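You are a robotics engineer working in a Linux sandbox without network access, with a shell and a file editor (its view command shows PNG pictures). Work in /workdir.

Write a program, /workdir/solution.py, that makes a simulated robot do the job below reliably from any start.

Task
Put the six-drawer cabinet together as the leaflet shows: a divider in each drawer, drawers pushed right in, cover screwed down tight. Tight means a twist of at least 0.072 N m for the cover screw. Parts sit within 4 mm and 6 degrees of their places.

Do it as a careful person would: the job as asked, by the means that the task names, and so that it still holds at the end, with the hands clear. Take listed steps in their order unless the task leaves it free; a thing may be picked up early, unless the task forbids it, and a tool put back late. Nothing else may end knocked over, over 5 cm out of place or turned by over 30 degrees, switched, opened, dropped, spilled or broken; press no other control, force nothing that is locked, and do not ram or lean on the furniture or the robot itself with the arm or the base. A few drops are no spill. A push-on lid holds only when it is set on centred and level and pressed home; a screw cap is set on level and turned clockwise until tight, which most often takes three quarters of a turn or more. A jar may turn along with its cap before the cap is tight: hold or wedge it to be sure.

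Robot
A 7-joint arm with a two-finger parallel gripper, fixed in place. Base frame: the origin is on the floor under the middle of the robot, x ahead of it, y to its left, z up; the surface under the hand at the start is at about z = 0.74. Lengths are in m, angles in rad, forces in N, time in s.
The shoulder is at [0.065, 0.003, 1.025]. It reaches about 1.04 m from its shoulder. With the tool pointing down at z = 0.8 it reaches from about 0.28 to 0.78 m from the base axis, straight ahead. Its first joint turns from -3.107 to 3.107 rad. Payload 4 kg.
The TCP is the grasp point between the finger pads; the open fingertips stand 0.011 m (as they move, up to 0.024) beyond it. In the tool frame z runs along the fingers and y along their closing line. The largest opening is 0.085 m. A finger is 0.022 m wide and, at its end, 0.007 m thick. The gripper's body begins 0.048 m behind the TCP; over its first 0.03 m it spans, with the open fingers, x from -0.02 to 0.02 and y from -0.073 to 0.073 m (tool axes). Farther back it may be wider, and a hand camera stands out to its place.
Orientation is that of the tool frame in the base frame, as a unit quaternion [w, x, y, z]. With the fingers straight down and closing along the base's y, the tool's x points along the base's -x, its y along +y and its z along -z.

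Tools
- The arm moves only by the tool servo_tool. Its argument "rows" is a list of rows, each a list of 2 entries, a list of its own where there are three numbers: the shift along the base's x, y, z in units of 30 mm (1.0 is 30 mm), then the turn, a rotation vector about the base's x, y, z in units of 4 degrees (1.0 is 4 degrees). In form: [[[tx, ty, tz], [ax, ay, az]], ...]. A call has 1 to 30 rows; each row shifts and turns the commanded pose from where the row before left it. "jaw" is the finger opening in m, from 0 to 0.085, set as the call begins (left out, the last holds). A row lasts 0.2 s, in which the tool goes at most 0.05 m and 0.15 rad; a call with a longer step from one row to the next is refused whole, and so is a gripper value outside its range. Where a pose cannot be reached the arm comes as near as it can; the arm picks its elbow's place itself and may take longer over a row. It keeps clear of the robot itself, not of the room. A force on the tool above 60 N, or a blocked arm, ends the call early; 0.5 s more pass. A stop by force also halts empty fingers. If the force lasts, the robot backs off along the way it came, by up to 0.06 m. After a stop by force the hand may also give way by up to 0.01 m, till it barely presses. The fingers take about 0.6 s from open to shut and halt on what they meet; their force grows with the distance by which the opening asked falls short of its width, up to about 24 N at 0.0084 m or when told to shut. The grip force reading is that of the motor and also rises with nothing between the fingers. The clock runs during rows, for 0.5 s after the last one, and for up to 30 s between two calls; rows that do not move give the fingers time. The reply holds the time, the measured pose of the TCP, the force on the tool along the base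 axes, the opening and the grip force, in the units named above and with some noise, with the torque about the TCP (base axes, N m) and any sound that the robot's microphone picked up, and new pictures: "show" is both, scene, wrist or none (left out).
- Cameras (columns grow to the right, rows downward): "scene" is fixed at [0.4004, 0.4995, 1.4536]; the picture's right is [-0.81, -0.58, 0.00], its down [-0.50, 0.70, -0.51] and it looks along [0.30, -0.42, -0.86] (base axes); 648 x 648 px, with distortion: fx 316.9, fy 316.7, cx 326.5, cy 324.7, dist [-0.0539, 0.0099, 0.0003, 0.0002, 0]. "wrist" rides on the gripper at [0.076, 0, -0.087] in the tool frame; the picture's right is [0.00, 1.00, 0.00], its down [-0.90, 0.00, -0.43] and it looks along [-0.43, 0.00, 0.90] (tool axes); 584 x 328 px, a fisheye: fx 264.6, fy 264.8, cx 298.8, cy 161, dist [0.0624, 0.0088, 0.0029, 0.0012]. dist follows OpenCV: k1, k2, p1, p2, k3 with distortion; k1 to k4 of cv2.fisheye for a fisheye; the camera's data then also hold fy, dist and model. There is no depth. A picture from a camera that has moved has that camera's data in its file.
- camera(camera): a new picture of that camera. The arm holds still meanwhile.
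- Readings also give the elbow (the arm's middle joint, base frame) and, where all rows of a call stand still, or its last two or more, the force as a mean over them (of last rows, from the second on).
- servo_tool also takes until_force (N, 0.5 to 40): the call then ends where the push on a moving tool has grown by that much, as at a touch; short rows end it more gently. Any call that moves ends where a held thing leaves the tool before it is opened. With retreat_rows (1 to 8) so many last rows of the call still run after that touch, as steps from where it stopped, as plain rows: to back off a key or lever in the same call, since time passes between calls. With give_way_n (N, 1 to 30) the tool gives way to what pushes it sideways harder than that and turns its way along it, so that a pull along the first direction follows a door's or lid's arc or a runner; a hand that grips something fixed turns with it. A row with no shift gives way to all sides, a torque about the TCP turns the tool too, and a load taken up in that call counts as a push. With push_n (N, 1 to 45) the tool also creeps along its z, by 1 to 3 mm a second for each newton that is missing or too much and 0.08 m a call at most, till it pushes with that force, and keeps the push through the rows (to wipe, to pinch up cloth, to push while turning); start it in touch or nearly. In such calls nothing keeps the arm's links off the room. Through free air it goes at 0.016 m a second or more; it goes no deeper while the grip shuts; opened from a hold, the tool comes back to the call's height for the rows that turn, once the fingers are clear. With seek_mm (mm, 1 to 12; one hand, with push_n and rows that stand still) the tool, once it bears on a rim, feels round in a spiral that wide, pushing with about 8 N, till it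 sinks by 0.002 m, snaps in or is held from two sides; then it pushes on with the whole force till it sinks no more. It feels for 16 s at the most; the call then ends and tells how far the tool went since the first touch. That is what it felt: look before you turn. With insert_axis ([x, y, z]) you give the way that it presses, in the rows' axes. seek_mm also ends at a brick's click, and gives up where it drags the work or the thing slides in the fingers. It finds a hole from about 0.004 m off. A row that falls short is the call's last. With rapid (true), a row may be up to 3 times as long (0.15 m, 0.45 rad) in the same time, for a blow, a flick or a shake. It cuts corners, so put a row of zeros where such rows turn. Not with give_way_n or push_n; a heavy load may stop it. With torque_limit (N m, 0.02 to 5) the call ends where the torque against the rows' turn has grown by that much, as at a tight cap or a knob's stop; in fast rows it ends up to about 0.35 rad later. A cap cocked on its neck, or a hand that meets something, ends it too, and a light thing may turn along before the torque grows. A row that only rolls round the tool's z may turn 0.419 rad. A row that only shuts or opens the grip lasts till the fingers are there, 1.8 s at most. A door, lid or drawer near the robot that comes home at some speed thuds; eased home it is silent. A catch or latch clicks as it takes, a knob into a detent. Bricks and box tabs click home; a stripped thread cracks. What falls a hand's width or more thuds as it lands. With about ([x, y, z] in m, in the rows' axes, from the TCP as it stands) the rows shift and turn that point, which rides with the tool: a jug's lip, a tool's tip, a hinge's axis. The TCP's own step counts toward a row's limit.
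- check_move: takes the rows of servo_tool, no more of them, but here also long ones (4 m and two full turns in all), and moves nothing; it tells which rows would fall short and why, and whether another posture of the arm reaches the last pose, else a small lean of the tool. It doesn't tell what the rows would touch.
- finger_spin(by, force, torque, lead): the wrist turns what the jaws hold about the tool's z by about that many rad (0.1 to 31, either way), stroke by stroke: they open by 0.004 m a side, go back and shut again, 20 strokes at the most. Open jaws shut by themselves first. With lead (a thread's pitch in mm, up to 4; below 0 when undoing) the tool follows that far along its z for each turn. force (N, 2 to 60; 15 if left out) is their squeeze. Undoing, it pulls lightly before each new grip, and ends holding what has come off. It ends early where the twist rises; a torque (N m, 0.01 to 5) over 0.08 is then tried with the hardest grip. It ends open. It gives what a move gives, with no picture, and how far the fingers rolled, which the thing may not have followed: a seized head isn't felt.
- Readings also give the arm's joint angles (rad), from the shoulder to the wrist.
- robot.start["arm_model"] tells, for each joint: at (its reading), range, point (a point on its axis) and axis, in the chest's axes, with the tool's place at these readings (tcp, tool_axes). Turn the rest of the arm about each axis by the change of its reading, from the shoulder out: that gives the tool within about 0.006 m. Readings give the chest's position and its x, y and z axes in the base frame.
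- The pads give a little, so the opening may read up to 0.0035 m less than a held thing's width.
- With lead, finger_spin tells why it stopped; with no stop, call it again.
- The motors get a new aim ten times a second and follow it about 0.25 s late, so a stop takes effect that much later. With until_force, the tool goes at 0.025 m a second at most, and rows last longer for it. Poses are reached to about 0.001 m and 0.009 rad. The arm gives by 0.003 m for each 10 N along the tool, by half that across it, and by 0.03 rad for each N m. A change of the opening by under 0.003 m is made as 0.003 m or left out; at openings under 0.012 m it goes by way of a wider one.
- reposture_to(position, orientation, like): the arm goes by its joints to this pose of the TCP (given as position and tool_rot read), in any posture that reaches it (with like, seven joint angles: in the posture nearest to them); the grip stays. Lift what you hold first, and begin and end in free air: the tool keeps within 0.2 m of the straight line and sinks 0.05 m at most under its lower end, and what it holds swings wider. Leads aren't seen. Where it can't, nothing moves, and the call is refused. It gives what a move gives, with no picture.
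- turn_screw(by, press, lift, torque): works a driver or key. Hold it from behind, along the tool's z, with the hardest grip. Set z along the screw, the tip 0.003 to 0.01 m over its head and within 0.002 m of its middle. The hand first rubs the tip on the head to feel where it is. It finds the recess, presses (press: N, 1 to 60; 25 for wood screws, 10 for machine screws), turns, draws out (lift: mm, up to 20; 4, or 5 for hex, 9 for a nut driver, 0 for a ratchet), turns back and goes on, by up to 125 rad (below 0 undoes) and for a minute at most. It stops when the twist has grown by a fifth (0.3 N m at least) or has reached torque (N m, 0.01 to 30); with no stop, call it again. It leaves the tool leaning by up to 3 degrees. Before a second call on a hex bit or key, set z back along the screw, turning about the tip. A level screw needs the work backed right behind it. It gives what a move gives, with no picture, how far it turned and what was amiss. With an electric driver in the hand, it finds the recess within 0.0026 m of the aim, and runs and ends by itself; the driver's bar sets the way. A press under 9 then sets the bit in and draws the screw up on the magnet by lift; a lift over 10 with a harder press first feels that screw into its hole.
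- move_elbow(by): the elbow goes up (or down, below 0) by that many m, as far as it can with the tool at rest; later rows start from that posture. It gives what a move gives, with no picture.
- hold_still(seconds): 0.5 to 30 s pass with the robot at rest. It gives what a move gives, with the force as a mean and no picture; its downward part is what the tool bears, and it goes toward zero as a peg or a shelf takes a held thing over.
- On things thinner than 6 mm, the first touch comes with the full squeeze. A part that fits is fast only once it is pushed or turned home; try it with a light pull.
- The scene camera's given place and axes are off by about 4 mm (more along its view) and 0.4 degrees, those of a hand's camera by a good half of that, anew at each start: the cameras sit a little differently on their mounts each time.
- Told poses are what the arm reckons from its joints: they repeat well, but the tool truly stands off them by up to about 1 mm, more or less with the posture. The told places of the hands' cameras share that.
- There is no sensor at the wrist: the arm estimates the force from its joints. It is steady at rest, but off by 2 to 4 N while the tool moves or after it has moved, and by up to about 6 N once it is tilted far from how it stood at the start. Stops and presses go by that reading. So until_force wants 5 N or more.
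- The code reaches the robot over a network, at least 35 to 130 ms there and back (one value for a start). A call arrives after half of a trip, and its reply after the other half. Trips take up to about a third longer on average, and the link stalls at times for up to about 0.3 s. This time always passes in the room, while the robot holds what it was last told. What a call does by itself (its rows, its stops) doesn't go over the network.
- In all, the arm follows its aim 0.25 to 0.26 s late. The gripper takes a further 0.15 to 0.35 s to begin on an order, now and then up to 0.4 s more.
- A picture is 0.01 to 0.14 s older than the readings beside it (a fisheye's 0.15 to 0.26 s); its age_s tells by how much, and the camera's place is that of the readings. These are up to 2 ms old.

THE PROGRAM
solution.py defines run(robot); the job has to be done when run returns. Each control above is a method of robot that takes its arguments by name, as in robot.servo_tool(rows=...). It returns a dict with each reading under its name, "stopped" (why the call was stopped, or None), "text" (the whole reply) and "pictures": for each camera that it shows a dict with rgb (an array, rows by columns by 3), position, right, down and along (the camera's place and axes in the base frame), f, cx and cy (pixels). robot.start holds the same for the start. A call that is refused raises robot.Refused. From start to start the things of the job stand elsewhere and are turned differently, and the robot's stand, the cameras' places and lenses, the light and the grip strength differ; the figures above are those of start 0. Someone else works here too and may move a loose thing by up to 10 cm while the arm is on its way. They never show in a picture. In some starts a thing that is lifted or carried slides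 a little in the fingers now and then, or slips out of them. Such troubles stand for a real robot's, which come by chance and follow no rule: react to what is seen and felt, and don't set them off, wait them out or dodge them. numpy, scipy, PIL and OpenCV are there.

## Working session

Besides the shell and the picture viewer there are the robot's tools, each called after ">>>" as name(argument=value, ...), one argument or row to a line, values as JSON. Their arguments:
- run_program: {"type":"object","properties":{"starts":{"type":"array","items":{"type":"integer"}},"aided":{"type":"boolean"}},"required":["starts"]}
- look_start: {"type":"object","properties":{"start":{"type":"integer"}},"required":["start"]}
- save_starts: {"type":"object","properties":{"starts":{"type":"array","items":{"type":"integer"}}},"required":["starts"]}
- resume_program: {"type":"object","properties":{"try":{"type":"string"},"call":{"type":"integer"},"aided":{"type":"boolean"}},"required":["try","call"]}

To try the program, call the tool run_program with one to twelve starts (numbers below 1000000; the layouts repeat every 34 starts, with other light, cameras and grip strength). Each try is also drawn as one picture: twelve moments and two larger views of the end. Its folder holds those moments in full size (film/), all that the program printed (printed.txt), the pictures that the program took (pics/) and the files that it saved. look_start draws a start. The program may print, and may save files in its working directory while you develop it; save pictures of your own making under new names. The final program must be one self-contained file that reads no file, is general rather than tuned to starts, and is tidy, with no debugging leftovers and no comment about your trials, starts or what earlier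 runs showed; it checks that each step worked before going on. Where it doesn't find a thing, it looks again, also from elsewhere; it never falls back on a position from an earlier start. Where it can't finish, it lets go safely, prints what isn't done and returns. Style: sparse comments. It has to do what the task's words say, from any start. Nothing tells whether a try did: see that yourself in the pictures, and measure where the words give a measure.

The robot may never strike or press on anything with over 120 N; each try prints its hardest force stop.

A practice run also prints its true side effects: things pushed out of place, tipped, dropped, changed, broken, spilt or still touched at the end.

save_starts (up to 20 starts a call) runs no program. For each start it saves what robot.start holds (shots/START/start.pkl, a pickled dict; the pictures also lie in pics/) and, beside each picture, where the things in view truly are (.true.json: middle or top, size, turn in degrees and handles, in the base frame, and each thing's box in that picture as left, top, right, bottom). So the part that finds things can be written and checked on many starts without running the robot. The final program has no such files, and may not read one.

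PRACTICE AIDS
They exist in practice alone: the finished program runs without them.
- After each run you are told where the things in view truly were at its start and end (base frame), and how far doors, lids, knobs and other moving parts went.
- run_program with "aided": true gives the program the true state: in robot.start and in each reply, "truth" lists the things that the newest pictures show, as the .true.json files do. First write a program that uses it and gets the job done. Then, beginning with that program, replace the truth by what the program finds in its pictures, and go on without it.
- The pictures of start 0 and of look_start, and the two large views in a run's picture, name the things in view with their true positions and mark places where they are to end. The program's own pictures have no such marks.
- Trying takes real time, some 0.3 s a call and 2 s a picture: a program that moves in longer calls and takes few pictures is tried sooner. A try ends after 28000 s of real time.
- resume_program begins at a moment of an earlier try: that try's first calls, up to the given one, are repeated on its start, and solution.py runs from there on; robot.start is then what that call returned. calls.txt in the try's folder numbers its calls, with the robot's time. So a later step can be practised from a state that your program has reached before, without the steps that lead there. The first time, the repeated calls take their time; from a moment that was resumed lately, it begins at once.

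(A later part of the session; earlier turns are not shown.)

```bash
cd /workdir; sed -n 341,670p src/f_cell.py
```

```text
        if aside and part.shape is PANEL:
            views = self.eyes_on(part.centre, 0.22, 3)
            self.measure(part.base, views[-1], slack(7, 7, 0.5, rz=3))
            part.move_to(fit(PANEL, part.pose, views, slack(12, 1, 0, 1.5, 0, 1), others=self.near(part))[0])
        above = self.arm.within_reach(part.pose @ grip.pose @ shift(0, aside, -0.055))
        view = self.look(*self.route(above), jaw=grip.opening)
        if part.fallen:
            self.refine(part, view, slack(0.5, 0.5, 0.5, 0.3, 0.3, 0.3))
            return
        self.measure(part.base or part, view, slack(7, 7, 0.5, rz=3))
        if part.base and self.refine(part, view, slack(8 if part.shape is DIVIDER else 1, 1.2, 0, rz=1.5)) < 0.4:
            self.lose(part, 'is not in its holder')
        if not part.kind.even and facing(part.shape, part.pose, [view], self.near(part)) < -0.1:
            part.move_to(part.pose @ ABOUT)
            raise Slid('the %s faces the other way' % part.name)

    def take(self, part, grip):
        self.sight(part, grip)
        if self.choose(part, part.pose, [(0, grip, None)])[0] >= 3:
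            raise Slid('the %s has come to lie awkwardly' % part.name)
        goal, fine = part.pose @ grip.pose, part.shape is SCREW or part.fallen
        self.go(goal @ shift(z=-0.045), goal @ shift(z=-0.03), pace=0.015)
        if fine:
            view = self.look(goal @ shift(z=-0.006), pace=0.005, until_force=8)
            if part.shape is SCREW:
                self.measure(part.base or part, view, slack(1.5, 1.5, 0.3, rz=2))
            goal = part.pose @ grip.pose
            self.go(shift(z=0.002) @ goal)
            self.arm.settle(shift(z=0.002) @ goal, [fingertip(grip.width) * UP], 0.5 * MM)
            goal = shift(z=goal[2, 3] - self.arm.tool[2, 3]) @ self.arm.aim
        arrived = self.move(goal, pace=0.002 if fine else 0.005, rest=1, until_force=8)
        if not arrived and gap(goal, self.arm.tool)[0] > 2.5 * MM:
            raise Mishap('the fingers meet something at the %s' % part.name)
        if arrived and part.shape is SCREW and grip.sort:
            self.move(shift(z=-0.003) @ goal, pace=0.001, until_force=5)
        self.arm.open(0, 'wrist')
        view = self.view()
        self.held, self.hold, self.grip, self.span = part, inv(view.tool) @ part.pose, grip, self.arm.width
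        self.hold[1, 3] = inv(grip.pose)[1, 3]
        # A screw that is merely to be moved may swing round as the fingers shut.
        least = 0.003 if part.shape is SCREW and grip.sort else max(0.5 * grip.width, grip.width - 0.004)
        try:
            if not least < self.span < grip.width + 0.002:
                raise Mishap('the fingers have missed the %s' % part.name)
            self.measure_held(view, False)
        except Mishap as mishap:
            self.release(part.base)
            part.misses += 1
            if part.kind.grips:
                self.lose(part, 'is not taken')
            raise mishap
        self.origin = part.base and (part.base, inv(part.base.pose) @ part.pose)
        part.rest_on(None)
        self.go(shift(z=0.035) @ self.arm.aim, pace=0.008)

    def release(self, base):
        self.arm.open(self.grip.opening - 0.003)
        self.held.rest_on(base)
        self.held = None

    def back_off(self, **options):
        return self.look(self.arm.within_reach(self.arm.aim @ shift(z=-0.055)), pace=0.015, **options)

    def slot_in(self, holder, seat):
        """Lowers the held plate into a slot of its holder, feeling for the slot if it bears on the rim."""
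        def over(rise):
            return self.tool_for(holder.pose @ shift(z=rise) @ seat)

        def proud():
            return (self.arm.tool - over(0))[2, 3]

        depth = TOPS[holder.name] - apply(seat, self.held.shape.corners)[:, 2].min()
        for attempt in range(3):
            view = self.look(*([] if attempt else self.route(over(depth + 0.045))), over(depth + 0.045))
            self.measure_held(view, False)
            self.measure(holder, view, slack(7, 7, 0.5, rz=3))
            self.measure(holder, self.look(over(depth + 0.017), pace=0.01), slack(2, 2, 0.5, rz=1))
            self.move(over(depth + 0.007), pace=0.005, until_force=8)
            self.arm.settle(over(depth + 0.007), [self.hold[:3, 3]], 0.4 * MM)
            self.move(shift(z=-depth - 0.008) @ self.arm.aim, pace=0.003, until_force=7)
            if proud() > 0.0025:
                self.move(rest=3, push_n=8, seek_mm=2.5, insert_axis=[0, 0, -1])
            if proud() < 0.7 * depth:
                return
        raise Mishap('the %s does not go into its holder' % self.held.name)

    def put_back(self):
        """Returns a plate to its holder, where it settles level."""
        part, (holder, seat), self.origin = self.held, self.origin, None
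        self.slot_in(holder, seat)
        self.release(holder)
        part.move_to(holder.pose @ seat)
        self.back_off()

    def lay_down(self):
        """Lowers whatever the hand holds on to bare table, however it is held."""
        part, goal = self.held, self.arm.aim
        for _, place in self.places(part, len(part.kind.stances) - 1):
            T = pose((apply(place, part.shape.centre) - part.centre) * [1, 1, 0]) @ self.arm.aim
            T = shift(z=self.height + MM - apply(T, hand(self.grip.width)[1])[:, 2].min()) @ T
            if self.strain(T) + self.clash(T, self.grip.opening, part) < 0.8:
                goal = T
                self.go(*self.route(goal)[:-1])
                break
        self.move(goal, pace=0.005, until_force=6)
        self.release(None)
        part.fallen = True
        self.back_off()

    def tool_for(self, place):
        return place @ inv(self.hold)

    def insert(self, base, seat, depth):
        """Lowers the held part to a seat (a pose on the base) that it enters from so high up."""
        def over(rise, x=0.0, y=0.0):
            return self.tool_for(base.pose @ shift(x, y, rise) @ seat)

        def proud():
            return (apply(part.pose, foot) - apply(base.pose @ seat, foot))[:, 2].max()

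        part = self.held
        foot = part.shape.corners[np.argsort(apply(seat, part.shape.corners)[:, 2])[:4]]
        clear = max(depth + 0.035, self.height + 0.104 - (base.pose @ seat)[2, 3] if base.root() is self.frame else 0)
        for attempt, (x, y) in enumerate(np.array([(0, 0), (0, 0), (0, 0.7), (1, 0), (-1, 0), (0, -0.7)]) * MM):
            if part.shape is COVER:
                # The cover hides the frame unless it is turned across it.
                across = min((over(clear) @ turn(z=side * np.pi / 2) for side in (-1, 1)), key=self.roll)
                view = self.look(*([] if attempt else self.route(across)), across)
            else:
                view = self.look(*([] if attempt else self.route(over(clear))), over(clear))
            self.measure_held(view)
            self.measure(base, view, slack(5, 5, 0.5, rz=3))
            view = self.look(over(clear), over(depth + 0.005), pace=0.01, until_force=8)
            self.measure_held(view, part.shape is PANEL)
            if part.shape is not COVER:
                self.measure(base, view, slack(2, 2, 0.5, rz=1.5))
            self.go(over(depth + 0.0025, x, y))
            self.arm.settle(over(depth + 0.0025, x, y), apply(self.hold, foot), 0.55 * MM)
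            self.move(shift(z=-min(0.0085, depth + 0.004)) @ self.arm.aim, pace=0.002, until_force=6)
            self.measure_held(self.look(), part.shape is PANEL)
            if proud() < depth - 0.0025:
                # Once in, the panel keeps to the lips behind it, clear of the partitions.
                self.move(over(0.0005, x, y + 0.001 * (part.shape is PANEL)), pace=0.004, until_force=7)
                self.measure_held(self.look(), False)
                # A plate may have slid down in the fingers unseen; this deep, it can only stand on the floor.
                if proud() < (0.38 * depth if part.kind.holder else 0.003):
                    return
            self.go(shift(z=max(0, over(depth + 0.005)[2, 3] - self.arm.aim[2, 3])) @ self.arm.aim, pace=0.008)
        raise Mishap('the %s does not go in' % part.name)

    def set_down(self, place):
        self.measure_held(self.look(*self.route(self.tool_for(shift(z=0.05) @ place))))
        self.go(self.tool_for(shift(z=0.01) @ place), pace=0.005, until_force=8)
        self.move(self.tool_for(shift(z=-0.0005) @ place), pace=0.002, until_force=6)
        part = self.held
        self.release(None)
        part.move_to(place)

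    def holder_for(self, part, rank):
        return next(iter(self.named(part.kind.holder)), None) if rank + 1 < len(part.kind.stances) else None

    def free(self, part, shadow=0.012):
        """The cells of the workplace that nothing takes up but this part, which hides the table so far round it."""
        free = np.all([self.plan.share(['table'], [z]) > 0.5 for z in (0.003, 0.009)], 0)
        free |= footprint(part.shape, part.pose, shadow)
        for other in self.parts:
            if other not in part.family():
                free &= ~footprint(other.shape, other.pose, 0.004)
        return free & (self.workplace(0.02) & self.plan.top
                       | self.workplace(0.15) & ndimage.binary_erosion(self.plan.top, iterations=10))

    def places(self, part, rank):
        """Free places for a part in the stances of this rank, each after its distance, the nearest first."""
        holder, stances, found = self.holder_for(part, rank), part.kind.stances[rank], []
        if holder:
            slots = [seat[1, 3] for seat in SEATS[holder.name]
                     if all(gap(holder.pose @ seat, other.pose)[0] > 0.015 for other in holder.load)]
            return [(0, holder.pose @ shift(0, y, TOPS[holder.name]) @ half @ stance)
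                    for y in slots for half in (np.eye(4), ABOUT) for stance in stances]
        free = self.free(part)
        xy = np.stack(np.meshgrid(*[np.arange(-36, 37) * CELL] * 2, indexing='ij'), -1)
        step = 2 if part.shape is FRAME else 5
        for stance, swing in itertools.product(stances, np.arange(-12, 12) * 15 * DEG):
            half = np.abs(apply(stance, part.shape.corners)[:, :2]).max(0) + (0.03 if part.shape is SCREW else 0.012)
            yaw = yaw_of(part.pose @ inv(stance)) + swing
            foot = (np.abs(xy @ turn(z=yaw)[:2, :2]) < half).all(2)
            fits = cv2.filter2D(np.float32(~free), -1, np.float32(foot)) < 0.5
            turned = flat(0, 0, self.height, yaw) @ stance
            found += [(np.linalg.norm(at - part.centre[:2]) + 0.05 * abs(swing), shift(*at) @ turned)
                      for at in GRID[::step, ::step][fits[::step, ::step]]]
        return sorted(found, key=lambda place: place[0])

    def onward(self, part, rank):
        """The ways from the stances of this rank to those of a better one."""
        ends = [place for lower in range(rank) for _, place in self.places(part, lower)[:100]]
        ways = handful([(grip.cost, grip, None) for grip in pinches(part.kind)], None if part.kind.holder else 60,
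                       part.kind.stances[rank], sum(part.kind.stances[:rank], []))
        strains = [min([self.strain(end @ grip.pose) for end in ends if grip.suits(end, self.height)], default=9)
                   for _, grip, _ in ways]
        return handful([(way[0] + strain, way[1], None) for way, strain in zip(ways, strains) if strain <= 1], 60)

    def fetch(self, part, effort):
        """Moves a part to the best stance that one grip can give it, at a place from where going on takes little effort."""
        starts = [self.choose(part, part.pose, [(grip.cost, grip, None)]) for grip in pinches(part.kind)]
        starts = [(cost + 0.3 * part.tries.count(grip.sort), grip, None) for cost, grip, _ in starts if cost < 3]
        for rank, stances in enumerate(part.kind.stances):
            usable, best = handful(starts, None if self.holder_for(part, rank) else 8, stances), (9, None, None)
            ways = self.onward(part, rank) if rank and usable else None
            for far, place in self.places(part, rank)[:4000] if usable else ():
                if 3 * far + usable[0][0] + 0.3 + 0.5 * bool(rank) > best[0]:
                    break
                cost, grip, _ = self.choose(part, place, [way for way in usable if way[0] + 3 * far + 0.3 < best[0]])
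                if cost < 4 and cost + 3 * far < best[0]:
                    cost += 3 * far + (self.choose(part, place, ways)[0] if rank else effort(place))
                    best = min(best, (cost, grip, place), key=lambda option: option[0])
            if best[1]:
                part.tries.append(best[1].sort)
                return self.transfer(part, rank, *best[1:])
        if part.kind.grips and not part.base and apply(part.pose, part.shape.corners)[:, 2].min() < self.height + 0.008:
            ways = [(grip.cost, grip, None) for grip in pinches(part.kind)]
            if starts or not self.slide(lambda: self.choose(part, part.pose, ways)[0]):
                self.drag(part)
        self.lose(part, 'cannot be taken')

    def roomy(self, place, spare):
        """Whether the arm reaches all over the frame at this place."""
        points = apply(place, np.array([(-94, 0, 160), (94, 0, 160), (-57, -54, 145), (57, -54, 145),
                                        (-22, 52, 175), (22, 52, 175)]) * MM)
        kin = self.arm.kin
        return all(kin.spare(tool_pose(p, 0)) > spare and kin.polar(p)[0] > 0.24 + spare for p in points)

    def slide(self, effort):
        """Draws the cabinet along the table by its cover's handle to where little effort is left; tells whether it did."""
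        frame, home, options = self.frame, self.frame.pose, []
        cover = next((part for part in frame.load if part.shape is COVER), None)
        free = self.free(frame, 0.05)
        free[cells_under(self.clutter.data)] = False
        free |= footprint(FRAME, home, 0.008)
        for far, angle in itertools.product((0.06, 0.1, 0.14), np.arange(16) * np.pi / 8) if cover else ():
            step = far * np.array([np.cos(angle), np.sin(angle), 0])
            if self.roomy(pose(step) @ home, 0.012) and all(free[footprint(FRAME, pose(t * step) @ home, 0.008)].all()
                                                            for t in np.linspace(0.2, 1, 5)):
                frame.move_to(pose(step) @ home)
                options.append((effort() + 3 * far, step))
                frame.move_to(home)
        cost, step = min(options, key=lambda option: option[0], default=(np.inf, None))
        if cost > 3:
            return False
        ways = [(grip.cost + self.strain(pose(step) @ cover.pose @ grip.pose), grip, None) for grip in cover.kind.grips]
        cost, grip, _ = self.choose(cover, cover.pose, ways)
        if cost > 3:
            return False
        view = self.look(*self.route(self.arm.within_reach(cover.pose @ grip.pose @ shift(z=-0.055))), jaw=grip.opening)
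        self.measure(frame, view, slack(5, 5, 0.5, rz=3))
        self.go(cover.pose @ grip.pose @ shift(z=-0.03), cover.pose @ grip.pose, pace=0.005, until_force=8)
        start = self.arm.open(0)['position']
        if abs(self.arm.width - grip.width) < 0.004:
            self.move(pose(step) @ self.arm.aim, pace=0.004, rest=1, until_force=25)
            frame.move_to(pose((self.arm.tool[:3, 3] - start) * [1, 1, 0]) @ frame.pose)
        self.arm.open(grip.opening)
        self.measure(frame, self.back_off(), slack(7, 7, 0.5, rz=3))
        return True

    def drag(self, part):
        """Puts the shut fingers on a part that no grip suits and draws it toward open table."""
        def hindrance(step):
            points = np.concatenate([apply(part.pose, part.shape.skin[::3]) + t * step for t in (0.3, 0.6, 1)])
            hits = sum(inside(other.shape.boxes, apply(inv(other.pose), points), -MM) for other in self.near(part))
            hits = np.mean(hits + (self.clutter.query(points, distance_upper_bound=0.008)[0] < 1))
            end = part.centre + step
            return 20 * hits - 10 * room[cells_under(end[None])][0] + 10 * max(0.08, abs(self.arm.kin.polar(end)[0] - 0.5))

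        room = cv2.distanceTransform(np.uint8(self.free(part)), cv2.DIST_L2, 5) * CELL
        steps = [0.06 * np.array([np.cos(angle), np.sin(angle), 0]) for angle in np.arange(16) * np.pi / 8]
        steps = sorted(((hindrance(step) + 0.3 * part.tries.count(i), i, step) for i, step in enumerate(steps)),
                       key=lambda way: way[0])
        bearing, options = self.arm.kin.polar(part.centre)[1], []
        for at in apply(part.pose, np.r_[[part.shape.centre], part.shape.boxes.mean(2)]):
            column = np.r_[at[:2], self.height] + np.arange(0, 0.2, MM)[:, None] * UP
            top = column[inside(part.shape.boxes, apply(inv(part.pose), column), 0.004)][-1] - 0.004 * UP
            for (cost, i, step), swing, lean in itertools.product(steps[:3], range(-90, 91, 45), (0, 20, 40)):
                T = flat(*top, bearing) @ turn(y=-lean * DEG) @ turn(z=np.pi + swing * DEG) @ DOWN @ shift(z=-fingertip(0))
                clash = max(self.clash(shift(*offset) @ T, 0, part) for offset in (0.03 * UP, 0.002 * UP, 0.002 * UP + step))
                if clash < 3 and self.strain(T) < 1:
                    lever = np.linalg.norm((at - part.centre)[:2])
                    options.append((cost + clash + self.strain(T) + lean / 80 + 20 * lever, i, step, T))
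        if options:
            _, i, step, T = min(options, key=lambda option: option[0])
            part.tries.append(i)
            self.go(*self.route(shift(z=0.03) @ T), jaw=0)
            self.move(shift(z=-0.004) @ T, pace=0.003, until_force=6)
            self.move(shift(*step) @ self.arm.aim, pace=0.003, push_n=8, insert_axis=[0, 0, -1])
            self.move(self.arm.within_reach(shift(z=0.04) @ self.arm.tool), pace=0.01)
            part.move_to(shift(*step) @ part.pose)

    def transfer(self, part, rank, grip, place):
        holder = self.holder_for(part, rank)
        self.take(part, grip)
        if holder:
            seat = inv(holder.pose) @ place
            self.slot_in(holder, seat)
            self.release(None if rank else holder)
        else:
            self.set_down(place)
        part.fallen = bool(rank)
        view = self.back_off(jaw=grip.opening)
        if rank:
            if not self.examine(part, part.centre):
                self.lose(part, 'is not where it was put')
        elif holder:
            part.move_to(holder.pose @ shift(0, apply(seat, part.shape.centre)[1], 0.005))
        else:
            self.measure(part, view, slack(4, 4, 0.5, rz=3))

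    def tidy(self, part):
        """Brings a fallen part back to its proper stance."""
        ways = [(grip.cost, grip, None) for grip in part.kind.grips]
        for _ in range(5):
            if part.fallen:
                self.fetch(part, lambda place: 0 if part.kind.holder else self.choose(part, place, ways)[0])
        if part.fallen:
            raise Mishap('the %s cannot be set upright' % part.name)
```

```bash
cd /workdir; cat src/g_job.py
```

```text
# ---------------------------------------------------------------- the job

class Job(Bench):
    def __init__(self, robot):
        super().__init__(robot)
        self.step, self.due, self.hauls = 'finding the parts', None, 0
        self.screw, self.tight, self.blanks, self.searches = Part('screw'), [], [], 0

    def recover(self, trouble):
        """Frees the hand, finds out how things stand, and sets fallen parts right."""
        if self.held and self.held.kind.holder and self.origin:
            self.put_back()
        elif self.held:
            self.lay_down()
        elif self.arm.tool[2, 3] < self.height + 0.15:
            self.move(self.arm.within_reach(self.arm.aim @ shift(z=-0.04)), pace=0.01)
        for screw in self.named('screw'):
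            if not screw.fitted:
                screw.rest_on(None)
                self.parts.remove(screw)
        if not isinstance(trouble, Slid):
            self.survey()
        if self.due:
            self.adopt(*self.due)
        for part in sorted(self.parts, key=lambda part: -part.centre[2]):
            self.tidy(part)

    def adopt(self, part, base, seat):
        """Counts a part as fitted if it has dropped right into the seat that it was bound for."""
        place = base.pose @ seat
        if part.fallen and {part, base} <= set(self.parts) and part.shape.apart(place, part.pose) < 0.0028:
            halves = [np.eye(4)] + [ABOUT] * part.kind.even
            if part.kind.holder or any(gap(place @ half, part.pose)[1] < 0.1 for half in halves):
                part.fallen = False
                part.move_to(place)
                part.rest_on(base)

    def bring_frame(self):
        """Moves the empty frame nearer if the arm would not reach all over it."""
        if self.hauls < 3 and not self.frame.load and not self.roomy(self.frame.pose, 0.012):
            self.hauls += 1
            self.fetch(self.frame, lambda T: 0 if self.roomy(T, 0.025) else 1 if self.roomy(T, 0.015) else np.inf)

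    def pick(self, loose, base, seats):
        """Takes the handiest of the loose parts so that it can go to one of the seats on the base; gives that seat."""
        ways = self.ways_to(loose[0], [base.pose @ seat for seat in seats])
        ways = [(cost, grip, inv(base.pose) @ end) for cost, grip, end in ways]
        for _ in range(3 * bool(ways)):
            cost, grip, seat, part = min(((*self.choose(part, part.pose, ways), part) for part in loose),
                                         key=lambda option: (option[0], self.arm.kin.polar(option[3].centre)[0]))
            if cost < 3:
                self.take(part, grip)
                return seat
            if part.shape is not SCREW:
                self.survey()
            least = min([way[0] for way in ways if way[1].suits(part.kind.stances[0][0], 0)], default=0)
            self.fetch(part, lambda place: 3 * (self.choose(part, place, ways)[0] - least))
        raise Mishap('the %s cannot be taken' % loose[0].name)

    def install(self, name, base, meant, depth, push=0):
        for part in base.load:
            if part.name == name and gap(base.pose @ meant, part.pose)[0] < 0.025:
                return part
        self.step = 'fitting a %s into the %s' % (name, base.name)
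        loose = [part for part in self.named(name) if not part.fitted]
        if not loose or base not in self.parts:
            raise Mishap('no %s is to be seen' % (base.name if loose else name))
        self.bring_frame()
        seat = self.pick(loose, base, [meant] + [meant @ ABOUT] * KINDS[name].even)
        part = self.held
        self.due = (part, base, shift(y=push) @ meant) if part.shape is not COVER else None
        self.insert(base, seat, depth)
        if push:
            self.move(self.tool_for(base.pose @ shift(y=push, z=0.0005) @ seat), pace=0.002, rest=1, until_force=6)
        self.release(base)
        part.move_to(base.pose @ shift(y=push) @ meant)
        view = self.look(shift(z=0.05) @ self.arm.aim, pace=0.015)
        self.measure(base, view, slack(2, 2, 0.5, rz=1.5))
        if self.refine(part, view, slack(1.5, 3, 0, rz=1.5)) < 0.35:
            self.lose(part, 'does not sit right')
        return part

    def fill(self, name, base, floor):
        """Fits a row of drawers, each right back to the panel, and then their dividers."""
        y = DRAWER_HOME - (inv(self.frame.pose) @ base.pose)[1, 3]
        drawers = [self.install(name, base, shift(x, y - 0.0042, floor), 0.034, 0.0042) for x in BAYS]
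        for drawer in drawers:
            self.install('divider', drawer, shift(z=0.0033), 0.0287)
        return drawers

    def push_in(self, drawer):
        """Pushes a drawer in by its knob with shut fingers."""
        home = inv(self.frame.pose) @ drawer.pose
        start, home[1, 3] = home[1, 3], DRAWER_HOME + 0.001
        knob = shift(0, -0.063, 0.006)
        ways = [(lean / 50, Grip(knob @ turn(x=lean * DEG) @ flat(0, -0.011, 0, yaw * DEG) @ DOWN, 0, 0), None)
                for lean in (0, 10, 20, 30) for yaw in (90, 270)]
        cost, grip, _ = self.choose(drawer, self.frame.pose @ shift(y=start - home[1, 3] - 0.008) @ home, ways)
        if cost < 3:
            before, goal = (self.frame.pose @ shift(y=y) @ home @ grip.pose for y in (start - home[1, 3] - 0.008, 0))
            self.go(*self.route(before @ shift(z=-0.055)), jaw=0)
            self.go(before, pace=0.005, until_force=8)
            self.move(goal, pace=0.002, rest=1, until_force=7)
            self.go(before, before @ shift(z=-0.055), pace=0.01)

    def inspect(self, drawers):
        """Looks a row over before it is covered: dividers in place, drawers right in."""
        for _ in range(3):
            views = self.eyes_on(drawers[1].centre, 0.22)
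            self.measure(self.frame, views[-1], slack(5, 5, 0.5, rz=3))
            for drawer in drawers:
                for part in drawer.family():
                    doubt = slack(1.5, 12, 0, rz=2) if part is drawer else slack(1, 1, 0, rz=1)
                    T, share, _ = fit(part.shape, part.pose, views, doubt, others=self.near(part))
                    if share < 0.35:
                        self.lose(part, 'is out of its place')
                    part.move_to(T)
            out = [drawer for drawer in drawers if (inv(self.frame.pose) @ drawer.pose)[1, 3] < DRAWER_HOME - 0.002]
            if not out:
                return
            for drawer in out:
                self.push_in(drawer)
        raise Mishap('a drawer does not go right in')

    def find_screw(self):
        """The pose of a loose screw and its holder: one that stands in the rack, or else one that lies somewhere."""
        for rack in self.named('rack'):
            views = self.eyes_on(apply(rack.pose, (0, 0.127, 0.02)), 0.18)
            self.measure(rack, views[-1], slack(5, 5, 0.5, rz=3))
            for x in (-0.018, 0.018):
                T, share = screw_in_hole(views, rack.pose @ shift(x, 0.127, 0.0062))
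                top = apply(T, [(0.002 * np.cos(a), 0.002 * np.sin(a), 0.0175) for a in range(6)])
                if share > 0.35 and np.mean([view.colours(top, self.tone) != COLOURS.index('wood') for view in views]) > 0.7:
                    return T, rack
        self.survey()
        taken = np.any([footprint(part.shape, part.pose, 0.003) for part in self.parts], 0)
        specks = self.plan.specks('table', 0, taken | ~self.workplace(0.16))
        for part in self.parts:
            if part.name in TOPS:
                z = part.pose[2, 3] + TOPS[part.name] - self.height
                plain = footprint(part.shape, part.pose)
                if part.shape is COVER:
                    face, handle = (footprint(Shape([[-x, x, -y, y, 0, 9]]), part.pose) for x, y in ((86, 54), (58, 12)))
                    plain = face & ~handle
                specks += [(0.6 * clarity, spot) for clarity, spot in self.plan.specks(part.kind.colour, z, ~plain)]
        specks.sort(key=lambda speck: -speck[0] / (1 + sum(np.linalg.norm(speck[1] - old) < 0.01 for old in self.blanks)))
        for _, spot in specks[:6]:
            T = screw_near(self.eyes_on(spot, 0.16), spot, self.tone, self.parts)
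            if T is not None:
                return T, None
            self.blanks.append(spot)
        self.searches += 1
        if self.searches % 3 == 0:
            # It may lie where the cabinet hides the table.
            behind = self.frame.centre + 0.1 * unit((self.frame.centre - self.arm.kin.shoulder) * [1, 1, 0])
            self.slide(lambda: -10 * np.linalg.norm(self.frame.centre - behind))
        raise Mishap('no screw is to be seen')

    def feel_in(self, cover, seat):
        """Taps the held screw on the cover till its tip sinks into the hole."""
        def over(rise, x=0.0, y=0.0):
            return self.tool_for(cover.pose @ shift(x, y, rise) @ seat)

        screw = self.held
        view = self.look(*self.route(over(0.03)))
        self.measure_held(view)
        self.measure(cover, view, slack(5, 5, 0.5, rz=3))
        # The first tap, beside the hole, tells how far the tip stands out.
        spiral = [0.4 * np.sqrt(i) * np.array([np.cos(2.4 * i), np.sin(2.4 * i)]) for i in range(16)]
        offsets = [(0, 7), (0, 0), (0, 0)] + spiral
        rise = 0.006
        for tap, (x, y) in enumerate(np.array(offsets) * MM):
            aim = over(rise, x, y) if rise > 0 else over(rise, x / 2, y / 2)
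            self.go(shift(z=max(0, aim[2, 3] - self.arm.aim[2, 3])) @ self.arm.aim, aim, pace=0.005)
            if tap:
                self.arm.settle(aim, [self.hold[:3, 3]], 0.3 * MM)
            self.move(shift(z=-rise - 0.0085) @ self.arm.aim, pace=0.001, until_force=5)
            sunk = (cover.pose @ seat)[2, 3] - screw.pose[2, 3]
            if not tap and abs(sunk) > 0.005:
                raise Mishap('the screw has shifted in the fingers')
            if sunk > 0.0053:
                return
            # Part way down, the tip stands on the frame beside the thread.
            rise = -0.0025 if tap and sunk > 0.0028 else 0.0016
            if rise > 0 and (not tap or abs(sunk) > 0.001):
                view = self.look()
                self.measure(cover, view, slack(2, 2, 0.3, rz=1))
                sight = screw.pose[:3, 3] - view.camera[:3, 3]
                T = pose(sight * sunk / sight[2]) @ screw.pose
                pivot = flat(*T[:3, 3], np.arctan2(sight[1], sight[0]))
                T, share, _ = fit(SCREW, T, [view], slack(2.5, 1, 0, 1.5, 5), pivot)
                if share < 0.3:
                    raise Mishap('the screw has shifted in the fingers')
                self.hold = inv(view.tool) @ T
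        raise Mishap('the screw does not go in')

    def over_hole(self, cover, hole, rise, swing):
        at = apply(cover.pose, hole[:3, 3])
        return tool_pose(at + rise * UP, np.pi + self.arm.kin.polar(at)[1] + swing * DEG)

    def head_height(self, cover, hole, swings):
        """How high a screw's head tops the cover at this hole, seen from these sides; None if there is none."""
        views = []
        for swing in swings:
            goal = self.arm.within_reach(self.over_hole(cover, hole, 0.045, swing))
            view = self.look(*(self.route(goal) if gap(goal, self.arm.aim)[0] > 0.05 else [goal]), jaw=0.03)
            self.measure(cover, view, slack(3, 3, 0.3, rz=1.5))
            view.camera, view.tool = inv(cover.pose @ hole) @ view.camera, inv(cover.pose @ hole) @ view.tool
            views.append(view)
        T, share, _ = fit(HEAD, shift(z=0.007), views, slack(1.5, 1.5, 5))
        return T[2, 3] if share > 0.45 else None

    def spin(self, cover, hole, rise, **how):
        """Turns the screw with the fingertips so high over the cover; tells whether its twist stopped them."""
        goal = self.over_hole(cover, hole, rise + fingertip(0.0085), -60)
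        self.go(shift(z=0.012) @ goal, jaw=0.02)
        self.go(shift(z=0.002) @ goal, pace=0.003, until_force=8)
        self.arm.settle(shift(z=0.002) @ goal, [fingertip(0.0085) * UP], 0.35 * MM)
        self.move(shift(z=goal[2, 3] - self.arm.tool[2, 3]) @ self.arm.aim, pace=0.001, until_force=6)
        stop = self.arm.note(self.robot.finger_spin(**how))['stopped'] or ''
        self.go(shift(z=0.015) @ self.arm.aim, pace=0.008, jaw=0.02)
        if 'nothing' in stop:
            raise Mishap('the fingers have missed the screw')
        return 'twist' in stop or 'too hard' in stop

    def tighten(self, screw, cover, hole):
        """Spins the screw down till its head bears on the cover and the hardest grip has twice failed to turn it on."""
        firm = 0
        for _ in range(14):
            height = self.head_height(cover, hole, (80, -80)) or self.head_height(cover, hole, (-40, 30, 110))
            if not height:
                self.lose(screw, 'does not stand in its hole')
            if height > 0.0065:
                self.spin(cover, hole, height - 0.005, by=15, lead=0.7, torque=0.1)
            else:
                stuck = self.spin(cover, hole, 0.0005, by=15 if height > 0.0037 else 7, lead=0.05, torque=0.2, force=60)
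                firm += height < (0.005 if stuck else 0.0037)
            if firm == 2:
                return
        raise Mishap('the screw does not get tight')

    def screw_in(self, cover, hole):
        self.step = 'screwing the cover down'
        screw = next((part for part in cover.load if gap(part.pose, cover.pose @ hole)[0] < 0.025), None)
        if not screw:
            screw, (place, holder) = self.screw, self.find_screw()
            screw.pose, screw.fallen = place, False
            screw.rest_on(holder)
            self.parts.append(screw)
            self.feel_in(cover, self.pick([screw], cover, [hole @ turn(z=yaw * DEG) for yaw in range(0, 360, 20)]))
            self.release(cover)
            screw.pose, self.screw = cover.pose @ hole @ shift(z=-0.009), Part('screw')
            self.go(shift(z=0.02) @ self.arm.aim, pace=0.008)
        if screw not in self.tight:
            self.tighten(screw, cover, hole)
            self.tight.append(screw)

    def assemble(self):
        """Does the leaflet's steps in their order, passing over those that are done."""
        self.install('back panel', self.frame, shift(0, 0.0515, 0.0156), 0.0724)
        base, floor = self.frame, 0.0156
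        for drawer, lid, seat, depth in [('blue drawer', 'shelf', shift(0, -0.0025, 0.0498), 0.0382),
                                         ('yellow drawer', 'cover', shift(z=0.086), 0.004)]:
            if not any(part.fitted for part in self.named(lid)):
                self.inspect(self.fill(drawer, base, floor))
            base, floor = self.install(lid, self.frame, seat, depth), 0.0035
        holes = [shift(x, 0, 0.007) for x in (-0.094, 0.094)]
        for hole in sorted(holes, key=lambda hole: -self.arm.kin.polar((base.pose @ hole)[:3, 3])[0]):
            self.screw_in(base, hole)

    def work(self):
        """Assembles, putting things right after each mishap, for as long as it gets on; gives the mishap that ended it."""
        trouble, most, patience = None, -1, 0
        while True:
            try:
                self.recover(trouble)
                return self.assemble()
            except Exception as mishap:
                trouble = mishap.with_traceback(None)
            done = sum(part.fitted for part in self.parts) + len(self.tight)
            most, patience = (done, 25) if done > most else (most, patience - 1)
            if not patience:
                return trouble

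    def withdraw(self):
        """Lets go of anything still held and takes the hand clear."""
        for step in (lambda: self.held and self.lay_down(),
                     lambda: self.go(*self.route(self.eye_on(np.r_[0.45, 0, self.height], 0.45))[:-1], jaw=0.05)):
            try:
                step()
            except (Mishap, self.robot.Refused) as mishap:
                print('Could not withdraw in good order: %s.' % mishap)


def run(robot):
    job = Job(robot)
    trouble = job.work()
    job.withdraw()
    if trouble:
        print('Not done: %s and the steps after it; %s.' % (job.step, trouble))
    else:
        print('The cabinet is assembled.')
```

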